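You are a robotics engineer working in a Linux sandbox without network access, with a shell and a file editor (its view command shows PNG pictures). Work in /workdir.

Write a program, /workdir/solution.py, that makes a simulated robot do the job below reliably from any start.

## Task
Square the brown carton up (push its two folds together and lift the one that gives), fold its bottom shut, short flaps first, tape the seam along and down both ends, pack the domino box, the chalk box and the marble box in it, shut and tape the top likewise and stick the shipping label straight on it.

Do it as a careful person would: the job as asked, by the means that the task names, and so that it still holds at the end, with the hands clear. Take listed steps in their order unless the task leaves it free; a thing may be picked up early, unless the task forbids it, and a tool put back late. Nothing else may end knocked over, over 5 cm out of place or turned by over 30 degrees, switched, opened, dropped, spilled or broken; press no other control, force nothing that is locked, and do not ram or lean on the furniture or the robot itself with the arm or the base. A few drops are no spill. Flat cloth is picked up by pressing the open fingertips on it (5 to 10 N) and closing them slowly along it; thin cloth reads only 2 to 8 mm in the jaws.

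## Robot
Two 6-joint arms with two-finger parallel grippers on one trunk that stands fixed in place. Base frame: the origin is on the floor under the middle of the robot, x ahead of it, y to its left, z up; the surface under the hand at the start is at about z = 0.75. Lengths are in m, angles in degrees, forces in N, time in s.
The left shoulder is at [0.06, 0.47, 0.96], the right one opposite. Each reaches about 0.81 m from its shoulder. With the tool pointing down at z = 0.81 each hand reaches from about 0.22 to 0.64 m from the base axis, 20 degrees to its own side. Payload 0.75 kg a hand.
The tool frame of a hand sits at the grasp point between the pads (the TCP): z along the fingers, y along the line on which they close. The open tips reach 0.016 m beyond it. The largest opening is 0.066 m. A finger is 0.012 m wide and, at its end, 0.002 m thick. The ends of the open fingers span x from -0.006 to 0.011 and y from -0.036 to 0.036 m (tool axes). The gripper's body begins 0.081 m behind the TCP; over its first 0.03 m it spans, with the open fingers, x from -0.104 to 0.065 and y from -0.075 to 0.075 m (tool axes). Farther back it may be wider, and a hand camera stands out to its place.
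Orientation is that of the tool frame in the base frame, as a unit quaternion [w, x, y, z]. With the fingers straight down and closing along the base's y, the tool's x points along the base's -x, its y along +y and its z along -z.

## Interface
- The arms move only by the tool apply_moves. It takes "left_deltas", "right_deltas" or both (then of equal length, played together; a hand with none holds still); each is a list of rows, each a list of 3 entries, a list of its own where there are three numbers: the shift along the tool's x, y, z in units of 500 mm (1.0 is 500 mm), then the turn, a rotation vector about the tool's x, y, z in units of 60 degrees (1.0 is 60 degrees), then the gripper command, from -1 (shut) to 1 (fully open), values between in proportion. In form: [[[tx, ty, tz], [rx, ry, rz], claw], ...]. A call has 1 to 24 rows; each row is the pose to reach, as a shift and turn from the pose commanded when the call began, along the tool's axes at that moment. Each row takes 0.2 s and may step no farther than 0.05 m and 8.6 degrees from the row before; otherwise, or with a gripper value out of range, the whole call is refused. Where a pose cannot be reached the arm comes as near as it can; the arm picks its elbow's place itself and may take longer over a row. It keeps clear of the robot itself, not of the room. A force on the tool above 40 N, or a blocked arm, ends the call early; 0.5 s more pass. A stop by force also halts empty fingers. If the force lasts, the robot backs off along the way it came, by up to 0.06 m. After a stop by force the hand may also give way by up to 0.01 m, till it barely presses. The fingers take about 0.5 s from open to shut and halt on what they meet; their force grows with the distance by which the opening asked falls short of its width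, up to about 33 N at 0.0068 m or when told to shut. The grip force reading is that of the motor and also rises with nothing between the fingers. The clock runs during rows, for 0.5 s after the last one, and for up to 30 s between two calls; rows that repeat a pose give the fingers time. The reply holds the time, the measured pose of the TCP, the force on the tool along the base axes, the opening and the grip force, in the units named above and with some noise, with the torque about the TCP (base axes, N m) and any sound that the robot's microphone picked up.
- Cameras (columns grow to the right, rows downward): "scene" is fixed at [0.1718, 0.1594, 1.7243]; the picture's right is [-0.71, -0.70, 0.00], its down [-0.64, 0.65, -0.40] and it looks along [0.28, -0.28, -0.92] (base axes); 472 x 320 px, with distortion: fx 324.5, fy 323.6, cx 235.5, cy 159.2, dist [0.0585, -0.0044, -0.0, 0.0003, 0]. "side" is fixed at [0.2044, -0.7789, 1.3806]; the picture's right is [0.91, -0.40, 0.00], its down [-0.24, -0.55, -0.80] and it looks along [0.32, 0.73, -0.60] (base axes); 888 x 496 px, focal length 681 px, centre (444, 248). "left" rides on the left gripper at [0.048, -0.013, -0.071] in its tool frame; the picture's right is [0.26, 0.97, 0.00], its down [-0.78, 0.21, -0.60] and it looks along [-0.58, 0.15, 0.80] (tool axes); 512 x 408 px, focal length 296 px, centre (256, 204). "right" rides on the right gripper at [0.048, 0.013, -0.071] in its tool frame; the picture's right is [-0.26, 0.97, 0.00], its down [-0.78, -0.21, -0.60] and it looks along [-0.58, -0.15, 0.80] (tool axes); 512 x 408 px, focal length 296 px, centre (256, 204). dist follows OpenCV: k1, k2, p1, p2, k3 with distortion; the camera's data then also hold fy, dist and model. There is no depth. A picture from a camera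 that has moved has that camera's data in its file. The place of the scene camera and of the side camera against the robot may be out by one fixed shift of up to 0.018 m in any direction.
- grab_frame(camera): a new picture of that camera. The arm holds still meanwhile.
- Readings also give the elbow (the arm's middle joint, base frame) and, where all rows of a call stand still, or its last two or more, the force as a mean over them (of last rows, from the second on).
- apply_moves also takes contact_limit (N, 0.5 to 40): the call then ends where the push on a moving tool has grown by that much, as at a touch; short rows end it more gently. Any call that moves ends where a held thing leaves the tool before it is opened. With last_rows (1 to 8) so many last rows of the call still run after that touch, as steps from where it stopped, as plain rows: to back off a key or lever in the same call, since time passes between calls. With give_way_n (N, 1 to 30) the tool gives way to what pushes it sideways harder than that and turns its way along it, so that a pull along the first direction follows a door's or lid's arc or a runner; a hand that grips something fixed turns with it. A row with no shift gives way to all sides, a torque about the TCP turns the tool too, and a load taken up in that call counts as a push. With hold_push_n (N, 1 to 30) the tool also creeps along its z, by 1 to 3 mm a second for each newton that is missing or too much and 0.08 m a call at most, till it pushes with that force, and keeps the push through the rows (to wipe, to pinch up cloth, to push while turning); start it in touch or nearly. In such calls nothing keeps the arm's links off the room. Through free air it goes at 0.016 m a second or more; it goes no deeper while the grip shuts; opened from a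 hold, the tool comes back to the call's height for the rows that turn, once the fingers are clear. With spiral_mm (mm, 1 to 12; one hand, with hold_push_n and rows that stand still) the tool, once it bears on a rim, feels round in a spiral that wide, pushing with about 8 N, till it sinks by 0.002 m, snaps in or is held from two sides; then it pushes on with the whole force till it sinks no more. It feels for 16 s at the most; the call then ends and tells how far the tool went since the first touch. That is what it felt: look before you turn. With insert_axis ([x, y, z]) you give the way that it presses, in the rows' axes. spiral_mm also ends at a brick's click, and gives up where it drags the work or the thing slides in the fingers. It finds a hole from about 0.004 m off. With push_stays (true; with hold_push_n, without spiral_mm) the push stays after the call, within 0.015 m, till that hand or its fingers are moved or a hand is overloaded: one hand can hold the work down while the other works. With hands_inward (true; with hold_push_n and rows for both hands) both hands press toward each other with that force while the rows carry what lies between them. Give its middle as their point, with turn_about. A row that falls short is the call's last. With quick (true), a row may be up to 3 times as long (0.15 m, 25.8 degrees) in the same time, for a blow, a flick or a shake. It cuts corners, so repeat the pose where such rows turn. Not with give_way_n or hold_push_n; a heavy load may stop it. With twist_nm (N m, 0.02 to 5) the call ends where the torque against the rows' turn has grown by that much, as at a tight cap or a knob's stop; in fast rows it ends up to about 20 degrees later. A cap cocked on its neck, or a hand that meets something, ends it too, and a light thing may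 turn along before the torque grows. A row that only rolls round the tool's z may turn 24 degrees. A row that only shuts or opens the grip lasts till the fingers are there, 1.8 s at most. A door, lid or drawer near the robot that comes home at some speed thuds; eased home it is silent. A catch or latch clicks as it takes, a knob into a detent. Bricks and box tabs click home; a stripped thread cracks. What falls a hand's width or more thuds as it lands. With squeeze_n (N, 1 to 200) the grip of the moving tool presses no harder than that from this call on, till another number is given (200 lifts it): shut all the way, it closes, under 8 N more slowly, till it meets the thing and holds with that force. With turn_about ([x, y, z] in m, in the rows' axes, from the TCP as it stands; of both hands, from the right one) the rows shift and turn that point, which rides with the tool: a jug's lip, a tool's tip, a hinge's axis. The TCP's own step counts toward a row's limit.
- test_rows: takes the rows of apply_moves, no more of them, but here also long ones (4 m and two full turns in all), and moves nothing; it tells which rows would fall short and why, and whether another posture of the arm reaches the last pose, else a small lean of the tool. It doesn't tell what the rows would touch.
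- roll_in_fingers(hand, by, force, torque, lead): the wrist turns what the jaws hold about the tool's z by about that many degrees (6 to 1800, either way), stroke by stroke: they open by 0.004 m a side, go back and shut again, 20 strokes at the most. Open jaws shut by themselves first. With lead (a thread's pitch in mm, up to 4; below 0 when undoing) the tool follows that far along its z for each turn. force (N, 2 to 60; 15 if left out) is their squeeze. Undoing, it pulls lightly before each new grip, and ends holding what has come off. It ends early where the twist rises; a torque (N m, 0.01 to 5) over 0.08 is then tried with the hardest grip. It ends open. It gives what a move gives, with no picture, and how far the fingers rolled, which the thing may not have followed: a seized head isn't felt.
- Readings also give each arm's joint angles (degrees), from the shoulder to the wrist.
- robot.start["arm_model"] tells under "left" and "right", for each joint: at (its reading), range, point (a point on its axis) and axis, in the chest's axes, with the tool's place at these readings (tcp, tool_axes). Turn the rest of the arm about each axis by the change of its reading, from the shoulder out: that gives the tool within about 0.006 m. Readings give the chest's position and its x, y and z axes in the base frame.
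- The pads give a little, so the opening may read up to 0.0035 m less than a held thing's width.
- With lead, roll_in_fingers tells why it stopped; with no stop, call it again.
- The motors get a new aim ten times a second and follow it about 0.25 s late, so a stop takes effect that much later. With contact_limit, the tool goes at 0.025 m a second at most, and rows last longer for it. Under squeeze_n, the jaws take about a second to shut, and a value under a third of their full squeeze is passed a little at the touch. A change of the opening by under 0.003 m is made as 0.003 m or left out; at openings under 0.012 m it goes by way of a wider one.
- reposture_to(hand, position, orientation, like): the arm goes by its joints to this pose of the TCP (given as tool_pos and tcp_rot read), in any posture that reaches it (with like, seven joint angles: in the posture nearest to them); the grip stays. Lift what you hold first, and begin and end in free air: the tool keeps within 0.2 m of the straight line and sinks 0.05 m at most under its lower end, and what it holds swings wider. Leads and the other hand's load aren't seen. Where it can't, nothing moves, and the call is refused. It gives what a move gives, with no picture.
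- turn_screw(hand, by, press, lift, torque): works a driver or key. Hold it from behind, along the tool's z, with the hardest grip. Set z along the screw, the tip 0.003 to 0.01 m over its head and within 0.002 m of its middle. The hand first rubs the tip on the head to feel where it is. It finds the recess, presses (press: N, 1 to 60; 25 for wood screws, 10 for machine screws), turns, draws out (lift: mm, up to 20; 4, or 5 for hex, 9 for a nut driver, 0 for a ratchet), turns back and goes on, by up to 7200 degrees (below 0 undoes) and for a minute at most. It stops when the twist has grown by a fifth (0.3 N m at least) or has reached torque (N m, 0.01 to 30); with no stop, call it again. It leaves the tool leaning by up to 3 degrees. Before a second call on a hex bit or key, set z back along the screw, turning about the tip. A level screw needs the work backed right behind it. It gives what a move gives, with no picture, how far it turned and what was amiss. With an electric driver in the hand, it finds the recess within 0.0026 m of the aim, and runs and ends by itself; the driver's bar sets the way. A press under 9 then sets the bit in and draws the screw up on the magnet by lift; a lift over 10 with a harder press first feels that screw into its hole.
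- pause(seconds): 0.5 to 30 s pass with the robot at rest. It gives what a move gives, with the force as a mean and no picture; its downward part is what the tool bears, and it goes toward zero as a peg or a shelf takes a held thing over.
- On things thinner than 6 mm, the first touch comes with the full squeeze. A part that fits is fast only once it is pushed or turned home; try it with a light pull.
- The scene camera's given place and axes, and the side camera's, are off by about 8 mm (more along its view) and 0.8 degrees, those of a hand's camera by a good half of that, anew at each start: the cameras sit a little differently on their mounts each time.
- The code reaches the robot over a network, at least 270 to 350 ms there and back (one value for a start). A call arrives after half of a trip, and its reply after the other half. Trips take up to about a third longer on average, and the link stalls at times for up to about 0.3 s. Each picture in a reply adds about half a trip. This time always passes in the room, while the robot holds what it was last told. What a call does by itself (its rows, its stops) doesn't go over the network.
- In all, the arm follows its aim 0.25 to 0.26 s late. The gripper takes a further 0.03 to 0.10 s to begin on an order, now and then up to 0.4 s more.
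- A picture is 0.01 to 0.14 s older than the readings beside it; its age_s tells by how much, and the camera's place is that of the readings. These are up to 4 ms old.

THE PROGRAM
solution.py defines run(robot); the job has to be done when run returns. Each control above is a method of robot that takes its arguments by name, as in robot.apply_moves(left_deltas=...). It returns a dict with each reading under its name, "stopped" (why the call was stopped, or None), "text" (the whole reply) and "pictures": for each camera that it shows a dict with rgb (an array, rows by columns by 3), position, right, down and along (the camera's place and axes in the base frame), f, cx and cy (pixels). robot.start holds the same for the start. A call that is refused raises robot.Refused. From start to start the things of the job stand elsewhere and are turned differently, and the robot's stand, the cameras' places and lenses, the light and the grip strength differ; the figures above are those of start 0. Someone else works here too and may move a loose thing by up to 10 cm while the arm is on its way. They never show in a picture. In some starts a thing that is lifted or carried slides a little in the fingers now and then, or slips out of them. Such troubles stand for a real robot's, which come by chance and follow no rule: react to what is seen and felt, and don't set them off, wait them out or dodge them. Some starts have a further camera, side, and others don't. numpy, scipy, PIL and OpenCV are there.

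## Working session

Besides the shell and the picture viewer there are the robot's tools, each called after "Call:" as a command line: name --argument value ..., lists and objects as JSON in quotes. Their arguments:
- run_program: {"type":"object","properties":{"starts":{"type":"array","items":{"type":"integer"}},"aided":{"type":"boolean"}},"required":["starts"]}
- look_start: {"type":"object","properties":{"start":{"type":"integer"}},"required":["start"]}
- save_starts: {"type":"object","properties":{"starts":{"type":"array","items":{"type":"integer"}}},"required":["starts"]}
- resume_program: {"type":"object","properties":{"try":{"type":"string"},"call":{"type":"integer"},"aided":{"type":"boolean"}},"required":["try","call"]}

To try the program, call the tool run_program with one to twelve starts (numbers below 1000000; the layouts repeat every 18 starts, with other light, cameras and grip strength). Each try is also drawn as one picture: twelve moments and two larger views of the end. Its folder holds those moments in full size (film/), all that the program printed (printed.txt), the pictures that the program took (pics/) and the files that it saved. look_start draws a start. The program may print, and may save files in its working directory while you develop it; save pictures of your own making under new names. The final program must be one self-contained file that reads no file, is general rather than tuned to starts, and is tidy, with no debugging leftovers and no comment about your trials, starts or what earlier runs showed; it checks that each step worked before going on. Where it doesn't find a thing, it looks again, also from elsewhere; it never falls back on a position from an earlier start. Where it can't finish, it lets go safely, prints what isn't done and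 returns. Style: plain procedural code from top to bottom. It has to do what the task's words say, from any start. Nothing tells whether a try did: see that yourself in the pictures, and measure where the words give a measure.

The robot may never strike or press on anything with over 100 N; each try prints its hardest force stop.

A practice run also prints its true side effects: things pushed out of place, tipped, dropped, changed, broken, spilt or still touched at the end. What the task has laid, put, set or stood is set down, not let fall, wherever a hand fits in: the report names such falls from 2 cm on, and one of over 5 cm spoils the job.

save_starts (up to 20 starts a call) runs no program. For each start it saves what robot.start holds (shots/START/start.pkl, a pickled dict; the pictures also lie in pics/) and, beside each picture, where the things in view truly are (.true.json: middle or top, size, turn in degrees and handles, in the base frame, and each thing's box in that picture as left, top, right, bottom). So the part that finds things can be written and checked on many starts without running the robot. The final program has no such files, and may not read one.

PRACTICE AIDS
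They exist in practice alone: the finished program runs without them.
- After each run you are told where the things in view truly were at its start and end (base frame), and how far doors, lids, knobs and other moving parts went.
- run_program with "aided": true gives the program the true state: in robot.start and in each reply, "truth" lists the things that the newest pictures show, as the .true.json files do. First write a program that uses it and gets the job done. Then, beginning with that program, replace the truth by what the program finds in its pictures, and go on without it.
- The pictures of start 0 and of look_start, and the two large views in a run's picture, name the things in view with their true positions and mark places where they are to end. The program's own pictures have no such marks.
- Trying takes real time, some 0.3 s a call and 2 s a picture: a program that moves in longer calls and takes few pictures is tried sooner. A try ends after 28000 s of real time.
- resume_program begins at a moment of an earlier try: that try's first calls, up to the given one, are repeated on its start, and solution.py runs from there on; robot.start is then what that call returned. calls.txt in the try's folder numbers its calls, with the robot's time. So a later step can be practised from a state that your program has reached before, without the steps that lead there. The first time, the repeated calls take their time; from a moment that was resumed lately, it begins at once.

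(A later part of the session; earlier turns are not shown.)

```bash
cd /workdir; sed -n 1,50p src/b_calib.py; cat src/d_vision.py src/e_things.py
```

```text
# ---------------------------------------------------------------- cameras and their calibration

SURVEY = {
    'left': [[67, 0, 110, -21, 75, 52], [67, -5, 112, -21, 53, 111], [38, 30, 58, 7, 93, 89],
             [0, 19, 117, 78, 80, 24], [33, 6, 128, 97, 45, 23], [-9, 8, 131, 79, 69, -12],
             [38, 29, 65, 18, 89, -50], [18, 15, 82, 14, 88, -94], [72, 0, 109, -34, 90, -26]],
    'right': [[39, 21, 68, 5, 102, 79], [56, 8, 102, -24, 70, 96], [53, -16, 121, 26, 43, 61],
              [72, 6, 117, -42, 93, 9], [71, 8, 119, -56, 70, -5], [24, 19, 83, 14, 80, -82],
              [37, 34, 45, 3, 115, -58], [-2, 26, 107, 72, 85, -4], [-19, -6, 133, 56, 65, 3]]}


def begin(robot):
    S.update(robot=robot, read=robot.start, table=0.75, things={}, heard='')
    for hand in HANDS:
        p, R = read_pose(hand)
        shot = robot.start['pictures'][hand]
        Rc = Rotation.from_matrix(np.column_stack([shot['right'], shot['down'], shot['along']])).as_matrix()
        S[hand] = dict(offset=np.zeros(6), friction=np.ones(6), grip=1.0,
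                       mount=(R.T @ (shot['position'] - p), R.T @ Rc))
    for hand in HANDS:
        empty(hand)
        sync(hand)


def camera_pose(hand, q, mount):
    p, R = forward(hand, q)
    return p + R @ mount[0], R @ mount[1]


def picture(hand):
    """A picture from a hand, with its camera's calibrated place."""
    shot = call('grab_frame', camera=hand)['pictures'][hand]
    return situated(dict(rgb=np.asarray(shot['rgb'], np.uint8), f=shot['f'], c=np.array([shot['cx'], shot['cy']]) - 0.5,
                         hand=hand, q=read_joints(hand), other=read_joints(OTHER[hand]), gap=gap(hand)))


def situated(shot):
    """Add to a picture where its camera was and which parts of the robot stand in its view."""
    hand, other = shot['hand'], OTHER[shot['hand']]
    q = shot['q'] + S[hand]['offset']
    shot['p'], shot['R'] = camera_pose(hand, q, S[hand]['mount'])
    shot['tool'] = p, R = forward(hand, q)
    finger = np.vstack([FINGER, FINGER_ROOT]) + [0, shot['gap'] / 2, 0]
    elbow, wrist, p2, R2 = links(other, shot['other'] + S[other]['offset'])
    ball = 0.05 * np.vstack([np.eye(3), -np.eye(3)])
    points = p2 + gripper_points(0.05) @ R2.T
    shot['masks'] = [p + finger @ R.T, p + finger * [1, -1, 1] @ R.T, points[:2 * len(FINGER)], points[2 * len(FINGER):],
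                     np.vstack([wrist + ball, elbow + ball])]


# ---------------------------------------------------------------- fitting shapes to pictures

def line_edges(*corners, piece=0.02):
    """A chain of straight lines cut into short pieces: an array of (start, end)."""
    chains = [np.linspace(a, b, int(norm(np.subtract(b, a)) / piece + 0.7) + 1) for a, b in zip(corners, corners[1:])]
    return np.concatenate([np.stack([chain[:-1], chain[1:]], 1) for chain in chains])


def ring_edges(centre, radius, count, first=0, last=360):
    points = centre + radius * np.array([heading(a) for a in np.linspace(first, last, count + 1)])
    return np.stack([points[:-1], points[1:]], 1)


def block_edges(box):
    centre, R, half = box
    pieces = []
    for k in range(3):
        line = np.linspace(-half[k], half[k], int(half[k] * 100 + 0.63) + 1)[:, None] * R[:, k]
        for i, j in ((1, 1), (1, -1), (-1, 1), (-1, -1)):
            points = centre + line + i * half[k - 1] * R[:, k - 1] + j * half[k - 2] * R[:, k - 2]
            pieces.append(np.stack([points[:-1], points[1:]], 1))
    return np.concatenate(pieces)


def shape_of(blocks):
    """A shape is an array of edge pieces with a list of the blocks that fill it."""
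    return np.concatenate([block_edges(box) for box in blocks]), list(blocks)


def moved(shape, p, R):
    return p + shape[0] @ R.T, [(p + R @ centre, R @ axes, half) for centre, axes, half in shape[1]]


def hidden(eye, points, blocks):
    """Which points are hidden from the eye by the blocks."""
    out = np.zeros(len(points), bool)
    for centre, R, half in blocks:
        start, way = (eye - centre) @ R, (points - eye) @ R + 1e-9
        a, b = (0.0004 - half - start) / way, (half - 0.0004 - start) / way
        near, far = np.minimum(a, b).max(1), np.maximum(a, b).min(1)
        out |= (near < far) & (near < 1) & (far > 0)
    return out


def free_view(shot):
    """The pixels of a picture that show neither the hand's own fingers, nor the other arm, nor a load."""
    if 'free' not in shot:
        free = np.zeros(shot['rgb'].shape[:2], np.uint8)
        free[3:-3, 3:-3] = 1
        for points in shot['masks']:
            points = points[(points - shot['p']) @ shot['R'][:, 2] > 0.008]
            if len(points) > 2:
                hull = cv2.convexHull(np.clip(project(shot, points), -3000, 3000).astype(np.int32))
                cv2.fillConvexPoly(free, hull, 0)
                cv2.polylines(free, [hull], True, 0, 16)
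        shot['free'] = free
    return shot['free']


def slopes(shot, blur):
    """The colour steps across the picture's columns and rows, as relative changes."""
    level = np.log(shot['rgb'].astype(np.float32) + 25)
    level = cv2.GaussianBlur(level + 1.5 * (level - level.mean(2, keepdims=True)), (0, 0), blur)
    return [cv2.Sobel(level, cv2.CV_32F, *way, ksize=1) * 1.25 * (blur + 0.5) for way in ((1, 0), (0, 1))]


def sample(image, pixels):
    flat = pixels.reshape(-1, 2).astype(np.float32)
    padded = np.resize(flat, (len(flat) // 1000 + 1, 1000, 2))
    values = cv2.remap(image, padded, None, cv2.INTER_LINEAR).reshape(padded.size // 2, -1)
    return values[:len(flat)].reshape(pixels.shape[:-1] + values.shape[1:])


def edge_strength(shot, steps, ends, samples=4, most=1.0):
    """How clearly each piece with these ends (..., 2, 2) lies on an edge of the picture, and how much it counts."""
    along = ends[..., 1, :] - ends[..., 0, :]
    length = np.linalg.norm(along, axis=-1) + 1e-6
    pixels = ends[..., :1, :] + (np.arange(samples)[:, None] + 0.5) / samples * along[..., None, :]
    right, down = (sample(image, pixels).mean(-2) for image in steps)
    step = np.linalg.norm(right * along[..., 1:] - down * along[..., :1], axis=-1) / length
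    seen = sample(free_view(shot), pixels).min((-1, -2)) * np.minimum(length / 10, 1)
    return (np.log1p(np.minimum(step, most) / 0.03) - 0.7) * seen, seen


def in_sight(shot, shape, others=()):
    middle = shape[0].mean(1)
    return ~hidden(shot['p'], middle, [*shape[1], *others]) & ((middle - shot['p']) @ shot['R'][:, 2] > 0.03)


def best_shots(shots, shape, count):
    """The pictures that show most of a shape."""
    def shown(shot):
        ends = project(shot, shape[0][in_sight(shot, shape)])
        return (sample(free_view(shot), ends).min((1, 2)) * np.linalg.norm(ends[:, 1] - ends[:, 0], axis=1) ** 0.5).sum()
    return sorted(shots, key=shown, reverse=True)[:count] if len(shots) > count else shots


def distinct(found, keep, angle):
    """The best few places out of (score, x, y, yaw) that differ from each other."""
    best = []
    for _, x, y, yaw in sorted(found, reverse=True):
        if len(best) < keep and all(np.hypot(x - b[0], y - b[1]) > 0.025 or abs(wrap(yaw - b[2])) > angle for b in best):
            best.append((x, y, yaw))
    return best


def edge_places(shots, model, guess, yaws, reach, keep, bare=0.0):
    """The likeliest places of a model within `reach` of a guess and with so much bare table round, going by its edges."""
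    line = np.arange(-reach, reach + 0.001, 0.008)
    grid = np.stack(np.meshgrid(line, line, [0], indexing='ij'), -1).reshape(-1, 3)
    grid = grid[bare_round(guess[:3] + grid) >= bare] if bare else grid
    steps, found = [slopes(shot, 3.5) for shot in shots], []
    for yaw in yaws:
        shape, score = model(np.r_[guess[:3], yaw, guess[4:]]), np.zeros(len(grid))
        for shot, step in zip(shots, steps):
            seen = in_sight(shot, shape)
            pieces = shape[0][seen][::1 + seen.sum() // 90]
            if len(pieces):
                ends = project(shot, grid[:, None, None] + pieces).astype(np.float32)
                score += edge_strength(shot, step, ends, 1, 0.25)[0].sum(1) * seen.sum() / len(pieces)
        found += [(score[k], *(guess[:2] + grid[k, :2]), yaw) for k in np.argsort(-score)[:12]]
    return [np.r_[x, y, guess[2], yaw, guess[4:]] for x, y, yaw in distinct(found, keep, 14)]


def coloured(shot, hue):
    """How well each pixel agrees with a hue in degrees, or with white for None."""
    tone, depth, light = np.moveaxis(cv2.cvtColor(shot['rgb'].astype(np.float32) / 255, cv2.COLOR_RGB2HSV), 2, 0)
    if hue is None:
        return ramp(depth, 0.22, 0.12) * ramp(light, 0.55, 0.7)
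    width = 20 if abs(wrap(hue - 20)) < 30 else 32
    return ramp(np.abs(wrap(tone - hue)), width, width / 2) * ramp(depth, 0.12, 0.22) * ramp(light, 0.1, 0.2)


CELL = 0.004
CELLS = np.stack(np.meshgrid(np.arange(0.1, 0.9, CELL), np.arange(-0.85, 0.65, CELL), indexing='ij'), -1)


def bare_round(points):
    """How far the table is bare, or covered by the carton alone, round each point."""
    cells = np.clip(np.round((points[..., :2] - CELLS[0, 0]) / CELL).astype(int), 0, np.array(CELLS.shape[:2]) - 1)
    return S['bare'][cells[..., 0], cells[..., 1]]


def colour_map(shots, hue, z):
    """How well each cell of the level z agrees with a hue, mostly by the pictures that show it steeply and near."""
    points = np.dstack([CELLS, np.full(CELLS.shape[:2], z)])
    total, count = np.zeros(CELLS.shape[:2]), np.full(CELLS.shape[:2], 0.15)
    for shot in shots:
        pixels = project(shot, points)
        sight = points - shot['p']
        seen = sample(free_view(shot), pixels)[..., 0] * (sight @ shot['R'][:, 2] > 0.03)
        seen = seen * sight[..., 2] ** 2 / (sight ** 2).sum(-1) ** 2
        total, count = total + seen * sample(coloured(shot, hue), pixels)[..., 0], count + seen
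    return total / count


def colour_places(shots, hue, z, patches, yaws, keep):
    """The likeliest (x, y, yaw) of a thing whose top at the level z has patches (x, y, length, width) of a hue."""
    picture_of, found = colour_map(shots, hue, z), []
    line = np.arange(-55, 56) * CELL
    around = np.stack(np.meshgrid(line, line, indexing='ij'), -1)
    for yaw in yaws:
        local = around @ about_z(yaw)[:2, :2]
        outside = np.array([(np.abs(local - patch[:2]) - np.divide(patch[2:], 2)).max(-1) for patch in patches])
        inner, rim = outside.min(0) < 0, (outside.min(0) > 0.014) & (outside[0] < 0.034)
        score = cv2.filter2D(picture_of, -1, inner / inner.sum() - 2.5 * rim / rim.sum(), borderType=cv2.BORDER_CONSTANT)
        peaks = (score > 0.12) & (score == cv2.dilate(score, np.ones((9, 9), np.uint8)))
        found += [(value, *cell, yaw) for value, cell in zip(score[peaks], CELLS[peaks])]
    return distinct(found, keep, 180)


def refine(shots, model, guess, steps, others=(), blurs=(3, 1.6, 1.2, 0.9)):
    """Adjust the parameters of a model that have a step, till its edges lie on the pictures' edges.

    Gives the parameters, the edges' mean strength and their total strength."""
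    x, steps = np.array(guess, float), np.diag(steps)[np.nonzero(steps)]
    random, size = np.random.default_rng(0), len(steps)
    for blur in blurs:
        shape, offsets, tables, weights, rates = model(x), np.arange(-15, 16) * blur * 0.4, [], [], []
        changed = np.array([model(x + step)[0].mean(1) for step in steps])
        for shot in shots:
            seen = in_sight(shot, shape, others)
            ends = project(shot, shape[0][seen])
            normal = (ends[:, 1] - ends[:, 0])[:, ::-1] * [1, -1]
            normal /= np.linalg.norm(normal, axis=1)[:, None] + 1e-9
            table, weight = edge_strength(shot, slopes(shot, blur), ends[:, None] + offsets[:, None, None] * normal[:, None, None])
            rate_of = ((project(shot, changed[:, seen]) - project(shot, shape[0][seen].mean(1))) * normal).sum(-1)
            used = weight[:, 15] > 0
            tables, weights, rates = tables + [table[used]], weights + [weight[used, 15]], rates + [rate_of[:, used]]
        table, rates, kept = np.vstack(tables), np.hstack(rates) / (blur * 0.4), np.zeros((1, size))
        for spread in (blur + 1.5) * 0.82 ** np.arange(20):
            moves = (random.uniform(size=(160, size)) < 3 / size) * random.normal(0, spread, (160, size))
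            trials = np.vstack([kept, kept[random.integers(len(kept), size=160)] + moves])
            at = np.clip(15 + trials @ rates, 0, 29.999)
            row, low = np.arange(len(table)), at.astype(int)
            total = (table[row, low] * (1 + low - at) + table[row, low + 1] * (at - low)).sum(1)
            order = np.argsort(0.02 * (trials ** 2).sum(1) - total)
            kept = trials[order[:2 + int(4 * spread)]]
        x = x + kept[0] @ steps
    return x, float(total[order[0]] / max(np.hstack(weights).sum(), 12)), float(total[order[0]])


# ---------------------------------------------------------------- the things of the job

BOARD = 0.006       # the thickness of the boards that things lie on
WOOD = 32           # the hue of the table and of card
ITEMS = {'domino box': (0.14, 0.05, 0.034), 'chalk box': (0.09, 0.054, 0.028), 'marble box': (0.055, 0.055, 0.045)}
LABEL = np.array([0.057, 0.038, 0.075])         # half its length, half its width, its height on the feeder
ROLL, ROLLER, HANDLE = np.array([[0, 0, 0.029], [0.104, -0.06, 0.029], [-0.127, -0.0255, 0.029]])      # on the lying gun


def rectangle(x0, x1, y0, y1, z):
    return line_edges((x0, y0, z), (x1, y0, z), (x1, y1, z), (x0, y1, z), (x0, y0, z))


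SHAPES = {name: shape_of([block(Z * size[2] / 2, size)]) for name, size in ITEMS.items()}
SHAPES['label'] = (np.concatenate([rectangle(-LABEL[0], LABEL[0], -LABEL[1], LABEL[1], LABEL[2]),
                                   rectangle(-0.024, 0.082, -0.057, 0.057, 0.073)[::2]]
                                  + [line_edges((x, y * 0.039, 0.074), (x, y * 0.049, 0.074))
                                     for x in (-0.0325, -0.025) for y in (1, -1)]),
                   [block([0.03, 0, 0.0365], [0.106, 0.116, 0.073]), block([-0.028, 0, 0.072], [0.058, 0.076, 0.002])])
SHAPES['gun'] = (np.concatenate([block_edges(block(HANDLE, [0.13, 0.0215, 0.027])), ring_edges(ROLL + Z * 0.023, 0.0545, 24),
                                 ring_edges(ROLL + Z * 0.023, 0.038, 20), ring_edges(ROLLER + Z * 0.023, 0.013, 8)]),
                 [block(HANDLE, [0.13, 0.0215, 0.027]), block(ROLLER - Z * 0.004, [0.026, 0.026, 0.05])]
                 + [block(ROLL - Z * 0.004, [0.1, 0.042, 0.05], about_z(a)) for a in (0, 45, 90, 135)])
SHAPES['stand'] = shape_of([block(about_y(30) @ [0.002, 0, 0.1535], [0.004, 0.425, 0.307], about_y(30))])
TOPS = {        # hue, height, patches of that hue, the turn after which these look alike, and after which the thing does
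    'domino box': (124, 0.034, [(0, 0, 0.14, 0.05)], 180, 180),
    'chalk box': (214, 0.028, [(0, 0, 0.09, 0.054)], 180, 180),
    'marble box': (272, 0.045, [(0, 0, 0.055, 0.055)], 90, 90),
    'label': (None, LABEL[2], [(0, 0, 0.114, 0.076)], 180, 360),
    'gun': (0, 0.047, [(0, 0, 0.068, 0.068), (*HANDLE[:2], 0.13, 0.024)], 360, 360)}

# A thing's place is (x, y, z, yaw). The carton's goes on: pitch, roll, the angle between its walls, and the
# angles of its flaps (near, far, left, right; upper end first), counted inward from straight.
YAW, PITCH, TILT, SHEAR, NEAR, FAR, LEFT, RIGHT = range(3, 11)
LONG, WIDE, HIGH, FLAP, CARD = 0.11, 0.075, 0.0505, 0.075, 0.0035        # the first three are halves


def carton_axes(x):
    return about_z(x[YAW]) @ about_y(x[PITCH]) @ turn(X * x[TILT])


def carton_blocks(x):
    """Four walls and eight flaps about the carton's middle, with x along the long walls and z along the folds."""
    side = heading(180 - x[SHEAR])
    out = np.cross(side, Z)
    walls, flaps = [], []
    for end in (1, -1):
        for middle, normal, half, high in ((-X * LONG, -out, WIDE, HIGH - CARD), (X * LONG, out, WIDE, HIGH - CARD),
                                           (side * WIDE, Y, LONG, HIGH), (-side * WIDE, -Y, LONG, HIGH)):
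            middle, along, angle = middle + normal * CARD / 2, np.cross(Z, normal), x[NEAR + len(flaps)]
            way = end * Z * cosd(angle) - normal * sind(angle)
            flaps.append(block(middle + end * Z * high + way * FLAP / 2, [CARD, 2 * half - 0.003, FLAP],
                               np.column_stack([np.cross(along, way), along, way])))
            walls.append(block(middle, [CARD, 2 * half, 2 * high], np.column_stack([normal, along, Z])))
    return walls[:4] + flaps


def model_of(name):
    """The function that gives a thing's shape from its place."""
    if name == 'carton':
        return lambda x: moved(shape_of(carton_blocks(x)), x[:3], carton_axes(x))
    return lambda x: moved(SHAPES[name], x[:3], about_z(x[YAW]))


def shape_at(name):
    return model_of(name)(S['things'][name])


def others_than(name):
    return [box for other in S['things'] if other != name for box in shape_at(other)[1]]


def best_fit(name, shots, guesses, steps):
    """The fit with most edge strength from several guesses: place, mean strength, total strength."""
    model, others = model_of(name), others_than(name)
    fits = [refine(best_shots(shots, model(guess), 6), model, guess, steps, others, (3, 1.6)) for guess in guesses]
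    if not fits:
        return None, 0, 0
    x = max(fits, key=lambda fit: fit[1] * fit[2])[0]
    return refine(best_shots(shots, model(x), 6), model, x, steps, others, (1.6, 1.2, 0.9))


def locate(name, shots):
    """Find a box, the label or the gun in pictures. True, with its place noted, if it is there."""
    hue, top, patches, alike, same = TOPS[name]
    z = S['things'][name][2] if name in S['things'] else S['table'] + BOARD
    model, guesses = model_of(name), []
    for x, y, yaw in colour_places(shots, hue, z + top, patches, range(0, alike, 10), 3):
        for guess in np.array([[x, y, z, yaw + more] for more in range(0, same, alike)]):
            guesses += edge_places(best_shots(shots, model(guess), 4), model, guess, guess[YAW] + np.arange(-24, 25, 4), 0.008, 2)
    x, strength, total = best_fit(name, shots, guesses, [0.001, 0.001, 0.0005, 0.8])
    if strength > 1.9 and total > 30:
        S['things'][name] = x
        return True
    return False
```

```bash
cd /workdir; cat src/f_look.py src/i_fold.py
```

```text
# ---------------------------------------------------------------- looking

def look(hand, points, far=0.3, lean=30, side=None):
    """A picture of points from about `far`, `lean` degrees from straight above them, if given toward `side`."""
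    other, boxes, middle = body(OTHER[hand], joints(OTHER[hand])), room(), points.mean(0)
    mount_p, mount_R = S[hand]['mount']
    options = []
    for slant in range(0, 81, 16):
        for azimuth in range(0, 360 if slant else 1, 30):
            way = heading(azimuth) * sind(slant) + Z * cosd(slant)
            sight = np.linspace(middle + way * 0.1, middle + way * far, 8)
            price = ((slant - lean) / 30) ** 2 + (0 if side is None else 2 * (1 - heading(azimuth) @ side))
            price += 3 * (apart((sight, np.zeros(8)), other) < 0.05) + 3 * (clearance((sight, 0), boxes) < 0.01)
            for roll, scale in product(range(0, 360, 30), (1, 0.8)):
                view = dict(S[hand]['view'], p=middle + way * far * scale, R=axes_zy(-way, heading(roll)) @ turn(X * -9))
                target = (*placed(view['p'], view['R'] @ mount_R.T, mount_p), 1.0)
                q = inverse(hand, *target[:2], near=S[hand]['aim'], margin=8)
                if q is not None and apart(body(hand, q, 1.0), other) > 0.05:
                    missed = 1 - sample(view['free'], project(view, points)).mean()
                    options.append((price + 6 * missed + 2 * (1 - scale) + 0.1 * effort(q, S[hand]['aim']), target))
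    _, way = choose(hand, options, lambda target: [target], boxes, 0.04)
    travel(hand, way[0], 1.0)
    return still_picture(hand)


def points_of(name):
    return shape_at(name)[0][:, 0]


def still_picture(hand):
    """A picture once the arm has come to rest."""
    call('pause', seconds=0.5)
    return picture(hand)


def nearer_hand(points):
    return 'left' if points[:, 1].mean() > -0.05 else 'right'


def find(name):
    """Look for a box, the label or the gun: first where it was last seen, then all over the table."""
    side = 1 - 2 * (name == 'gun')
    places = [points_of(name)] if name in S['things'] else []
    places += [np.array([[x, sign * y, S['table'] + 0.04]]) for sign in (side, -side)
               for x, y in ((0.45, 0.35), (0.45, 0.1), (0.3, 0.3), (0.45, 0.6), (0.6, 0.3))]
    shots = []
    for points in places:
        shots.append(look(nearer_hand(points), points, 0.33, 10))
        if locate(name, shots):
            shots.append(look(nearer_hand(points_of(name)), points_of(name), 0.28, 20))
            if locate(name, shots[-2:]):
                return
    raise Failed(f'the {name} was not found')


def find_large(name, shots, guess, yaws, steps, bare=0.0):
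    """Find the flat carton or the stand by their edges, with more pictures if need be."""
    model = model_of(name)
    for hand in (*HANDS, None):
        places = edge_places(best_shots(shots, model(guess), 5), model, guess, yaws, 0.18, 5, bare)
        x, strength, total = best_fit(name, shots, places, steps)
        if strength > 0.8 and total > 150:
            S['things'][name] = x
            return
        if hand:
            shots = shots + [look(hand, model(guess)[0][::4, 0], 0.4)]
    raise Failed(f'the {name} was not found')


def survey():
    """Calibrate the arms and find all things of the job, and the bare part of the table."""
    shots = calibrate()
    S['table'] += float(np.median([S['things'][name][2] - BOARD - S['table'] for name in TOPS if locate(name, shots)] or [0]))
    bare = cv2.morphologyEx((colour_map(shots, WOOD, S['table']) > 0.4).astype(np.uint8), cv2.MORPH_CLOSE, np.ones((3, 3)))
    S['bare'] = cv2.distanceTransform(bare, cv2.DIST_L2, 3) * CELL
    find_large('stand', shots, np.array([0.7, -0.15, S['table'], 0]), (-8, 0, 8), [0.001, 0.001, 0, 0.4])
    find_large('carton', shots, np.r_[0.42, -0.18, S['table'] + 0.006, 90, 0, 90, 2, np.zeros(8)], range(48, 136, 6),
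               [0.001, 0.001, 0, 0.3] + [0] * 11, 0.085)
    for name in TOPS:
        if name not in S['things']:
            find(name)


def flap_angle(shots, x, k, angles):
    """The angle at which one flap of the carton agrees best with the pictures; in doubt the expected one."""
    steps, scores = [slopes(shot, 1.6) for shot in shots], []
    for angle in angles:
        blocks = moved((np.zeros(3), carton_blocks(np.r_[x[:k], angle, x[k + 1:]])), x[:3], carton_axes(x))[1]
        shape = block_edges(blocks[k - NEAR + 4]), blocks
        found = [edge_strength(shot, step, project(shot, shape[0][in_sight(shot, shape)])) for shot, step in zip(shots, steps)]
        scores.append(sum((strength - 0.6 * seen).sum() for strength, seen in found))
    return angles[int(np.argmax(scores - 14 * ramp(np.abs(angles - x[k]), 3, 24)))]


def see_carton(hands=HANDS, flaps=(), shear=False, guesses=()):
    """Look at the carton and correct its place, the angles of the given flaps and, if asked, that of its walls."""
    model, x = model_of('carton'), S['things']['carton']
    points, hands = points_of('carton')[::6], [hand for hand in hands if idle(hand)]
    steps = np.r_[0.001, 0.001, 0.0004, 0.4, 0, 0, 0.6 * shear, [1.0 * (k in flaps) for k in range(NEAR, NEAR + 8)]]
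    shots = [look(hand, points, 0.4, 32, unit([-0.3, -SIDE[hand], 0])) for hand in hands]
    if x[TILT] > 45:
        shots.append(look(hands[-1], points, 0.36, 60, -X))
    for side in (-X, None, None):
        places = [x, *guesses] + [place for guess in (x, *guesses) for place in edge_places(
            shots, model, guess, guess[YAW] + np.arange(-18, 19, 6), 0.12, 3 if guess is x else 1)]
        found = best_fit('carton', shots, places, steps)[0]
        for k in flaps:
            found[k] = flap_angle(shots, found, k, np.arange(-72, 112, 3))
        found, strength, total = refine(shots, model, found, steps, others_than('carton'), (1.6, 1.2, 0.9))
        if strength > 0.9 and total > 100:
            S['things']['carton'] = found
            return shots
        shots.append(look(hands[len(shots) % len(hands)], points, 0.42, 10 * len(shots), side))
    raise Failed('the carton was not seen where it should be')


def still_there(name, hands):
    """Check from where the hands are that a thing has not moved, and correct its place. If it has, find it anew."""
    x, model, shots = S['things'][name], model_of(name), [still_picture(hand) for hand in hands]
    steps = np.r_[0.001, 0.001, 0, 0.4, np.zeros(len(x) - 4)]
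    found, strength, _ = best_fit(name, shots, [x], steps)
    rival = best_fit(name, shots, edge_places(shots, model, x, x[YAW] + np.arange(-12, 13, 6), 0.1, 3), steps)[1]
    near = norm(found[:2] - x[:2]) < 0.008 and abs(found[YAW] - x[YAW]) < 5
    if near and strength > max(0.5 if name == 'carton' else 1.6, 0.85 * rival):
        S['things'][name] = found
        return True
    if name == 'carton':
        see_carton()
    else:
        find(name)
    return False


def approach(hand, options, poses_of):
    """Take a hand to the first pose of the option that suits its arm best; the earlier ones are preferred."""
    option, way = choose(hand, [(0.15 * k, option) for k, option in enumerate(options)], poses_of, room('carton'))
    travel(hand, way[0], poses_of(option)[0][2])
    return option


def reach_for(name, hand, options, poses_of):
    """Take a hand to the first pose of the best (cost, option) pair that `options` gives, with the thing in its place."""
    doubt = True
    for tries in range(4):
        before = S['things'][name]
        option, way = choose(hand, options(), poses_of, room(name))
        make_room(hand, way)
        travel(hand, way[0], poses_of(option)[0][2])
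        if not doubt or tries == 3 or still_there(name, HANDS if name == 'carton' else [hand]):
            return option
        doubt = norm(S['things'][name][:2] - before[:2]) > 0.006


# ---------------------------------------------------------------- folding the flaps

FLANK = np.array([0.0075, 0, TIP])      # the lower edge of the fingertips of a leaning hand


def seam():
    """The upright carton's middle, the way along its seam toward the robot, and the way across it to the left."""
    x = S['things']['carton']
    return x[:3], -heading(x[YAW]), heading(x[YAW] + 90)


def outward(k):
    return heading(S['things']['carton'][YAW] + (180, 0, 90, -90)[k - NEAR])


def on_flap(k, angle, far, off=0.002):
    """The point `far` from the fold of a flap that stands at `angle`, and `off` outside its middle plane."""
    out = outward(k)
    hinge = seam()[0] + (out * (WIDE + CARD / 2) + Z * HIGH if k >= LEFT else out * (LONG + CARD / 2) + Z * (HIGH - CARD))
    return hinge + (Z * cosd(angle) - out * sind(angle)) * far + (out * cosd(angle) + Z * sind(angle)) * off


def leaning(near, left):
    """The direction of fingers whose hand leans by these angles toward the carton's near end and to its left."""
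    _, t, w = seam()
    return unit(-t * np.tan(np.radians(near)) - w * np.tan(np.radians(left)) - Z)


def note_flaps(**angles):
    for k, name in enumerate(('near', 'far', 'left', 'right'), NEAR):
        S['things']['carton'][k] = angles.get(name, S['things']['carton'][k])


def on_short_flaps(angle, left=0, sense=1):
    """The lower finger of the left hand on the near flap, and the far finger of the right hand on the far flap.

    They bear with their pads, for the carton would slip off the bare fingers and fall flat again."""
    _, t, w = seam()
    push = {k: -(outward(k) * cosd(angle) + Z * sind(angle)) * 3 * ramp(angle, 0, 30) for k in (NEAR, FAR)}
    width = np.interp(angle, (55, 85), (0.036, 0.012))
    near = placed(on_flap(NEAR, angle, 0.056 - 0.016 * ramp(angle, 50, 100)) + w * 0.018, axes_zy(leaning(46, left), Z * sense),
                  (0.0025, -sense * (width / 2 + 0.002 * ramp(angle, 40, 60)), TIP))
    far = placed(on_flap(FAR, angle, 0.056) + w * 0.018, axes_zy(leaning(-8 - 12 * ramp(angle, 20, 90), -15), t), (0.0025, -0.033, TIP))
    return dict(left=(*near, claw(width), push[NEAR]), right=(*far, 1.0, push[FAR]))


def astride(near, left, up, force=0.0):
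    """The open right hand with the tip of its near finger at this place over the middle of the carton's top."""
    middle, t, w = seam()
    point = middle + t * near + w * left + Z * (HIGH + up)
    return (*placed(point, axes_zy(leaning(-20, -15), t), (0.0025, 0.034, TIP)), 1.0, -Z * force)


def on_edge(k, angle, near, azimuth, lean, force):
    """A shut hand that bears down on the edge of a long flap with the flank of its fingers, from that flap's side.

    The fingers do not slip there, whereas the carton would slide away from a push on the flap's face."""
    t = seam()[1]
    R = axes_zx(-(outward(k) * cosd(azimuth) + t * sind(azimuth)) * sind(lean) - Z * cosd(lean), -Z)
    return (*placed(on_flap(k, angle, FLAP) + t * near, R, FLANK + [0.0066, 0, -0.022]), -1.0, force)


def on_long_flap(k, angle, azimuth):
    """The left hand folding the left flap, or the right hand folding the right one till its tips are on the left one."""
    force = -np.interp(angle, (-25, 0), (2.5, 5)) * (Z + outward(k) * 0.3 * ramp(angle, 70, 45))
    if k == LEFT:
        return on_edge(k, angle, 0.087, azimuth, 90 - 14 * ramp(angle, 45, 70), force)
    return on_edge(k, angle, -0.045, azimuth, 90 - 33 * ramp(angle, 30, 78), force - Z * 3 * ramp(angle, 72, 84))


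def pressing(near, left, R, width=0.0):
    """A hand with these axes that presses on the carton's top at this place from its middle."""
    middle, t, w = seam()
    return (*placed(middle + t * near + w * left + Z * (HIGH + 0.002), R, FLANK), claw(width), -Z * 12)


def from_left(azimuths, leans):
    """Axes of the left hand leaning to the left, and turned by an azimuth toward the carton's near end."""
    _, t, w = seam()
    return [axes_zx(-(w * cosd(a) + t * sind(a)) * sind(lean) - Z * cosd(lean), -Z) for a, lean in product(azimuths, leans)]


def check_bearing(hand):
    """A hand that presses on the carton sinks far if it has missed it, and stays high if something is in the way."""
    check(abs(pose(hand)[0][2] - aim(hand)[0][2]) < 0.008, f'the {hand} hand does not bear on the carton as it should')


def set_on(hand, target):
    """Lower a hand from above on to what it is to press, and press."""
    move(**{hand: shifted(target, Z * 0.008)}, step=0.02)
    move(**{hand: target[:3]}, step=0.004)
    move(**{hand: target}, hold=2)
    check_bearing(hand)


def press(hand, targets):
    """Bring a hand over the target that suits it best and press there."""
    set_on(hand, approach(hand, targets, lambda target: [shifted(target, Z * 0.045), target]))


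def lift_off(hand, by=Z * 0.045):
    """Ease a hand's push and take it away."""
    follow(**{hand: between(aim(hand), shifted(aim(hand), Z * 0.012), 4) + between(shifted(aim(hand), Z * 0.012), shifted(aim(hand), by), 4)})


def fold_short_flaps():
    """Fold both short flaps in, and keep them down with the right hand."""
    first = min(-15, *S['things']['carton'][NEAR:LEFT] - 12)
    approach('right', [0], lambda _: [shifted(on_short_flaps(first)['right'], Z * 0.04), astride(0.047, 0.01, 0)])
    how = approach('left', list(product((0, 12, 24), (1, -1))), lambda how: [
        shifted(on_short_flaps(first, *how)['left'], Z * 0.04 + seam()[1] * 0.035), *(on_short_flaps(a, *how)['left'] for a in (50, 100))])
    move(**on_short_flaps(first, *how), step=0.02)
    sweep(lambda angle: on_short_flaps(angle, *how), first, 100, 4.5, hold=1)
    for _ in range(3):
        if pose('left')[0][2] > aim('left')[0][2] + 0.004:
            shift('left', 0 * Z, S['left']['push'] - Z * 2, hold=2)
    move(right=astride(0.03, 0.014, 0.0025, 3), step=0.005)
    move(right=astride(0.047, 0.01, -0.0145, 5.5), step=0.005, hold=1)
    note_flaps(near=90, far=90)
    shift('left', Z * 0.09 + seam()[1] * 0.07)


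def fold_long_flap(hand, k, azimuths, goal):
    """Set a hand on a long flap and fold it to an angle. Gives the function for that hand's further poses."""
    first = S['things']['carton'][k]
    azimuth = approach(hand, azimuths, lambda azimuth: [shifted(on_long_flap(k, first, azimuth), Z * 0.04)]
                       + [on_long_flap(k, angle, azimuth) for angle in (first, 45, 70, 85)])

    def poses_at(angle):
        return {hand: on_long_flap(k, angle, azimuth)}

    set_on(hand, poses_at(first)[hand])
    sweep(poses_at, first, goal, 4, hold=1)
    check_bearing(hand)
    return poses_at


def hold_seam():
    """Press on both long flaps with the left hand, near the carton's near end."""
    press('left', [pressing(0.068, 0, R, 0.036 / abs(R[:, 1] @ seam()[2])) for R in from_left((55, 70, 42), (45, 35, 55))])


def fold_long_flaps():
    """Fold the left flap and then the right one over the short ones. The hands take turns in holding them down."""
    w = seam()[2]
    poses_at = fold_long_flap('left', LEFT, (33, 20, 8), 42)
    move(right=astride(0.045, 0.002, 0.01), step=0.006)
    move(right=astride(0.03, -0.004, 0.06), step=0.012)
    move(right=astride(0, -0.02, 0.12))
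    sweep(poses_at, 42, 86, 4, hold=1)
    note_flaps(left=90)
    press('right', [pressing(-0.055, 0.035, axes_zy(leaning(-6, left), w)) for left in (0, -8)])
    lift_off('left')
    press('left', [pressing(0.045, 0.03, R) for R in from_left((25, 12, 38), (48, 40))])
    lift_off('right')
    fold_long_flap('right', RIGHT, (0, -15, 15), 84)
    note_flaps(right=90)
    lift_off('left')
    hold_seam()
    lift_off('right')
```

```bash
cd /workdir; cat src/h_turn.py src/k_pack.py src/y_job.py src/z_run.py
```

```text
# ---------------------------------------------------------------- turning the carton

WORK_YAW = -22      # the heading of the seam at the work spot
PIVOT = np.array([0.055, 0, -0.035])        # where the hands squeeze the carton to tumble it, in its axes


def upright(closed):
    """The place of the carton at the work spot, with an open end up and the other one open or closed."""
    height = HIGH + (0.002 if closed else FLAP)
    return np.r_[work_spot() + Z * height, WORK_YAW, 0, 0, 90, np.zeros(4), np.full(4, 90 * closed)]


def carton_points(x):
    """Points on the carton's edges, in its own axes."""
    return shape_of(carton_blocks(x))[0][:, 0]


def carrying(x, goal, axes, lift):
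    """The carton's middle and axes on a low way to the goal, where it has the given axes."""
    points, spin = carton_points(x), turn_of(axes @ carton_axes(x).T)
    parts = np.linspace(0, 1, int(max(norm(spin) / 6.5, norm(goal[:2] - x[:2]) / (0.008 + lift / 3))) + 2)[1:]
    way = []
    for part, up in [(0, 0.3), (0, 0.65), *((f, 1) for f in (0, *parts)), (1, 0.65), (1, 0.35), (1, 0.15), (1, -0.03)]:
        R = turn(spin * part) @ carton_axes(x)
        way.append((np.r_[x[:2] + part * (goal[:2] - x[:2]), S['table'] + up * lift - (points @ R[2]).min()], R))
    return way


def carry_carton(goal, lift):
    """Pinch a flap of the carton's working end and stand the carton at the goal. False if it was lost on the way."""
    def pinch(k, side, sense):
        centre, R, _ = carton_blocks(S['things']['carton'])[4 + k - NEAR]
        return centre + R[:, 2] * (FLAP / 2 - 0.018), axes_zy(R[:, 1] * sind(side) - R[:, 2] * cosd(side), R[:, 0] * sense)

    def poses_of(option, every=4):
        x, (p, R) = S['things']['carton'], pinch(*option[1:4])
        at, axes = x[:3] + carton_axes(x) @ p, carton_axes(x) @ R
        axes = axes_zy(axes[:, 2] - Z * option[4], axes[:, 1])
        way = carrying(x, goal, about_z(goal[YAW] + option[0]), lift)
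        held = [(c + K @ p, K @ R, -1.0) for c, K in way[::-every][::-1]]
        return [backed((at, axes), 0.06), (at, axes, claw(0.04)), *held, backed(held[-1], 0.05)]

    def options():
        x, found = S['things']['carton'], []
        points, blocks = carton_points(x), carton_blocks(x)
        for half in (0, 180):
            way = carrying(x, goal, about_z(goal[YAW] + half), lift)
            crowded = 6 * ramp(min(clearance((c + points @ K.T, 0), room('carton', 'table')) for c, K in way), 0.03, -0.01) ** 2
            for k, side, sense, dip in product(range(NEAR if lift else LEFT, RIGHT + 1), (0, 25, -25), (1, -1), (0, 0.14)):
                p, R = pinch(k, side, sense)
                free = clearance((p + gripper_points(0.04) @ R.T, 0), blocks[:4 + k - NEAR] + blocks[5 + k - NEAR:])
                if free > 0.008 and (carton_axes(x) @ p)[2] > 0.04 and x[k] < 50:
                    found.append((crowded + len(way) / 20 + dip, (half, k, side, sense, dip)))
        return found

    poses = poses_of(reach_for('carton', 'right', options, poses_of), 1)
    move(right=poses[0])
    move(right=poses[1], step=0.015, hold=1)
    set_grip('right', -1, hold=4, squeeze_n=200)
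    held = 0.001 < gap('right') < 0.008 and carry('right', poses[2:-1])
    set_grip('right', claw(0.03))
    move(right=backed(aim('right'), 0.05))
    return held


def stands_at(goal):
    x = S['things']['carton']
    return abs(x[PITCH]) + abs(x[TILT]) < 1 and norm(x[:2] - goal[:2]) < 0.015 and abs(x[YAW] - goal[YAW]) < 7


def stand_carton(goal, lift=0.035):
    """Stand the carton at the goal with its working end up. Without a lift it slides there."""
    for _ in range(4):
        if stands_at(goal):
            return
        before = S['things']['carton']
        held = carry_carton(goal, lift)
        S['things']['carton'] = np.r_[goal[:SHEAR], before[SHEAR:]]
        see_carton(flaps=(NEAR, FAR, LEFT, RIGHT), shear=True, guesses=[] if held else [before])
    check(stands_at(goal), 'the carton does not stand where it is to be worked on')


def stand_on_flaps():
    """Stand the squared carton at the work spot with the end up that faced the robot: its bottom."""
    x = S['things']['carton']
    S['things']['carton'] = np.r_[x[:3], x[YAW] - 180, 0, 90, 180 - x[SHEAR], np.zeros(8)]
    stand_carton(upright(False))


def tumbling(x, part, lift):
    """The place of the carton that stood upside down at x, while it tumbles on to its far end."""
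    place = np.r_[x[:3], x[YAW] * (1 - part), 90 * part - 180, x[TILT:]]
    pivot = (1 - part) * (x[:3] + carton_axes(x) @ PIVOT) + part * (work_spot() + [0.075, 0.03, 0])
    place[:2] = (pivot - carton_axes(place) @ PIVOT)[:2]
    place[2] = S['table'] + lift - (carton_points(x) @ carton_axes(place)[2]).min()
    return place


def squeezing(x, out=0.0, force=9.0):
    """Both hands on the long walls of the carton at x: the open left one turns with it, the shut right one is its pivot."""
    w, pivot = heading(x[YAW] + 90), x[:3] + carton_axes(x) @ PIVOT
    axes = dict(left=carton_axes(x) @ axes_zx(-Y, Z), right=axes_zx(w * cosd(8) - Z * sind(8), -Z))
    return {hand: (*placed(pivot - SIDE[hand] * w * (WIDE + CARD + out), axes[hand], (0.002, 0, TIP + 0.001)),
                   -SIDE[hand], SIDE[hand] * w * force) for hand in HANDS}


def tumble():
    """Squeeze the carton between the hands and lay it on its far end."""
    def beside(part, up):
        return {hand: shifted(target, Z * up) for hand, target in squeezing(tumbling(x, part, 0), 0.03).items()}

    x = S['things']['carton']
    for hand in HANDS:
        approach(hand, [hand], lambda hand: [beside(0, 0.05)[hand]] + [squeezing(tumbling(x, f, 0.02))[hand] for f in (0, 0.3, 0.6, 1)])
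    move(**squeezing(x, 0.02, 0))
    move(**squeezing(x, 0, 0), step=0.006)
    move(**squeezing(x), step=0.0006, hold=1)
    follow(**{hand: between(aim(hand), squeezing(tumbling(x, 0, 0.02))[hand], 4) for hand in HANDS})
    sweep(lambda part: squeezing(tumbling(x, part, 0.02)), 0, 1, 0.055)
    S['things']['carton'] = tumbling(x, 1, 0)
    move(**squeezing(tumbling(x, 1, -0.002)), step=0.005, hold=1)
    move(**squeezing(tumbling(x, 1, -0.002), 0.003, 0), step=0.001)
    move(**beside(1, 0))
    move(**beside(1, 0.06))


def turn_over(goal):
    """Turn the carton with its shut bottom over and stand it at the goal."""
    x = S['things']['carton']
    S['things']['carton'] = np.r_[x[:3], x[YAW], -180, 0, 180 - x[SHEAR], np.zeros(4), np.full(4, 90)]
    for _ in range(3):
        before = S['things']['carton']
        tumble()
        see_carton(guesses=[before])
        if S['things']['carton'][PITCH] > -135:
            return stand_carton(goal)
    raise Failed('the carton does not turn over')


# ---------------------------------------------------------------- packing

STOWED = {          # how far toward the carton's near end each box goes, on to which height, and how the hand may lean
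    'domino box': (0.032, 0.007, (0, 8)), 'chalk box': (0.035, 0.041, (0, 8)), 'marble box': (-0.0735, 0.007, (22, 27, 32))}


def pack_spot():
    """The carton's place for packing: far to the right, which leaves table that both hands reach."""
    x = upright(True)
    side = x[:3] + np.outer((-0.06, 0, 0.06), X) - Y * (WIDE + 0.01)
    x[1] -= max([far for far in np.arange(0, 0.101, 0.01) if bare_round(side - Y * far).min() > 0.012] or [0])
    x[YAW] = 0
    return x


def flare_flaps():
    """Bend both long flaps outward at once, so that a hand gets down between them."""
    def flaring(hand, angle, option):
        k = LEFT if hand == 'left' else RIGHT
        return on_edge(k, angle, 0.055, *option, (outward(k) * 2 - Z * 4) * ramp(angle, 5, -22))

    chosen = {hand: approach(hand, list(product((20, 35, 5), (48, 56, 64))), lambda option: [
        shifted(flaring(hand, 8, option), Z * 0.045), flaring(hand, 0, option), flaring(hand, -62, option)]) for hand in HANDS}

    def poses_at(angle, up=0.0):
        return {hand: shifted(flaring(hand, angle, chosen[hand]), Z * up) if up else flaring(hand, angle, chosen[hand]) for hand in HANDS}

    move(**poses_at(8, 0.005), step=0.012)
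    sweep(poses_at, 5, -62, 4, hold=1)
    sweep(lambda angle: poses_at(angle, 0.002), -62, -25, 6)
    move(**poses_at(-25, 0.05))


def grasps(name, leans):
    """Ways to hold a box by its sides: the tool's pose in the box's axes, which may be turned to look alike."""
    return [(*placed(Z * (ITEMS[name][2] - 0.014), axes_zx(X * sind(lean) - Z * cosd(lean), X * sense), (0.002, 0, TIP)), more)
            for lean, sense, more in product(leans, (-1, 1), range(0, 360, TOPS[name][4]))]


def holding(place, grasp, grip=-1.0, up=0.0):
    """A hand's pose on a box at this place."""
    return place[:3] + about_z(place[YAW]) @ grasp[0] + Z * up, about_z(place[YAW]) @ grasp[1], grip


def box_poses(name, x, grasp, way):
    """A hand's poses from over a box at x down to it, and with it through the places of a way."""
    x, grip = x + [0, 0, 0, grasp[2]], claw(ITEMS[name][1])
    lifted, over = holding(x, grasp, grip, way[0][2] - x[2]), holding(way[0], grasp, grip)
    return [holding(x, grasp, 1.0, 0.07), holding(x, grasp, 1.0), lifted, *between(lifted, over, 3)] + [
        holding(place, grasp, grip) for place in way[1:]]


def stowing(name):
    """The places of a box on its way down into the carton."""
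    (near, floor, _), (middle, t, _) = STOWED[name], seam()
    return [np.r_[(middle + t * near * part)[:2], middle[2] - HIGH - 0.002 + up, yaw_of(-t)]
            for part, up in ((0.6, 0.195), (0.6, 0.08), (1, 0.07), (1, floor - 0.001))]


def stowing_cost(name, x):
    """What speaks against the right hand packing a box that lies at x."""
    boxes = room(name)
    return min(rate('right', box_poses(name, x, grasp, stowing(name))[:4], boxes)[0] for grasp in grasps(name, STOWED[name][2][:1]))


def pick_box(hand, name, leans, ways):
    """Grip a box and take it to the beginning of the best of some (cost, way) pairs. Gives grasp and way if it is held."""
    def poses_of(option):
        return box_poses(name, S['things'][name], *option)

    options = [(cost, (grasp, way)) for cost, way in ways for grasp in grasps(name, leans)]
    option = reach_for(name, hand, lambda: options, poses_of)
    above, at, lifted, *_ = poses_of(option)
    move(**{hand: shifted(at, Z * 0.03)})
    move(**{hand: at}, step=0.01, hold=1)
    if pose(hand)[0][2] < at[0][2] + 0.006:
        set_grip(hand, -1, hold=6, squeeze_n=12)
    if not -0.005 < gap(hand) - ITEMS[name][1] < 0.004:
        set_grip(hand, 1.0)
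        move(**{hand: above})
        return None
    over = holding(option[1][0], option[0])
    poses = between(aim(hand), (*lifted[:2], -1.0), rows_needed(at, lifted, 0.02))
    if carry(hand, poses + between(poses[-1], over, rows_needed(lifted, over, 0.025))):
        S['things'][name] = option[1][0]
        S[hand]['load'] = (points_of(name) - over[0]) @ over[1]
        return option
    find(name)
    return None


def set_box(hand, name, grasp, way):
    """Lower a held box along a way, let go of it and come back."""
    move(**{hand: holding(way[0], grasp)}, step=0.02)
    for place in way[1:]:
        move(**{hand: holding(place, grasp)}, step=0.008 + 0.1 * (place[2] - way[-1][2]), hold=1)
    set_grip(hand, claw(ITEMS[name][1] + 0.011), hold=3)
    empty(hand)
    S['things'][name] = way[-1]
    for place in way[-2::-1]:
        move(**{hand: holding(place, grasp, claw(ITEMS[name][1] + 0.011))}, step=0.02)


def hand_over(name):
    """Set a box down with the left hand on bare table where the right one can take it."""
    boxes, ways = room(name, 'table'), []
    for x, y, yaw in product(np.arange(0.24, 0.43, 0.03), np.arange(-0.1, 0.09, 0.02), range(-90, 90, 30)):
        place = np.array([x, y, S['table'] - 0.001, yaw])
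        points = model_of(name)(place)[0][:, 0]
        if bare_round(points).min() > 0.01 and clearance((points, 0), boxes) > 0.025:
            ways.append((stowing_cost(name, place), [place + [0, 0, 0.075, 0], place]))
    option = pick_box('left', name, (0, 14), sorted(ways, key=lambda pair: pair[0])[:40])
    if option:
        set_box('left', name, *option)


def stow(name):
    """Set a box into the carton with the right hand, and see where it has come to lie."""
    option = pick_box('right', name, STOWED[name][2], [(0, stowing(name))])
    if option:
        before = S['things']['carton']
        see_carton(['left'])
        if norm(S['things']['carton'][:2] - before[:2]) < 0.008:
            S['things']['carton'] = before
        set_box('right', name, option[0], stowing(name))
        still_there('carton', ['right'])
        still_there(name, ['right'])


def in_carton(name):
    middle, t, w = seam()
    off = S['things'][name][:3] - middle
    return abs(off @ t) < LONG and abs(off @ w) < WIDE and off[2] < 0


def pack():
    flare_flaps()
    note_flaps(left=-28, right=-28)
    see_carton(flaps=(LEFT, RIGHT))
    for name in ITEMS:
        for _ in range(6):
            if in_carton(name):
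                break
            if stowing_cost(name, S['things'][name]) < 3:
                stow(name)
            else:
                hand_over(name)
        check(in_carton(name), f'the {name} is not in the carton')
    for name in ITEMS:
        del S['things'][name]


# ---------------------------------------------------------------- the job

def close_bottom():
    stand_on_flaps()
    close_end()


def fill():
    turn_over(pack_spot())
    pack()


def close_top():
    stand_carton(upright(True), 0)
    close_end()


STEPS = (('finding the things', survey), ('squaring the carton up', square_up), ('shutting and taping the bottom', close_bottom),
         ('packing the boxes', fill), ('shutting and taping the top', close_top), ('sticking the label on', stick_label))


def let_go(hand):
    """Set down what a hand still holds, and take the hand clear."""
    if S[hand]['load'] is not None:
        p, R = pose(hand)
        shift(hand, Z * (S['table'] - (p + S[hand]['load'] @ R.T)[:, 2].min()), step=0.01, contact_limit=8)
        set_grip(hand, claw(gap(hand) + 0.012), hold=3)
        empty(hand)
    if pose(hand)[0][2] < S['table'] + 0.23:
        lift_off(hand, Z * 0.06)
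    park(hand)


def run(robot):
    begin(robot)
    for k, (_, step) in enumerate(STEPS):
        try:
            step()
        except Exception as trouble:
            print(f'Not done: {"; ".join(name for name, _ in STEPS[k:])}. Reason: {trouble}.')
            break
    else:
        print('The carton is packed, taped and labelled.')
    for hand in HANDS:
        try:
            let_go(hand)
        except Exception as trouble:
            print(f'The {hand} hand stays where it is: {trouble}.')
```

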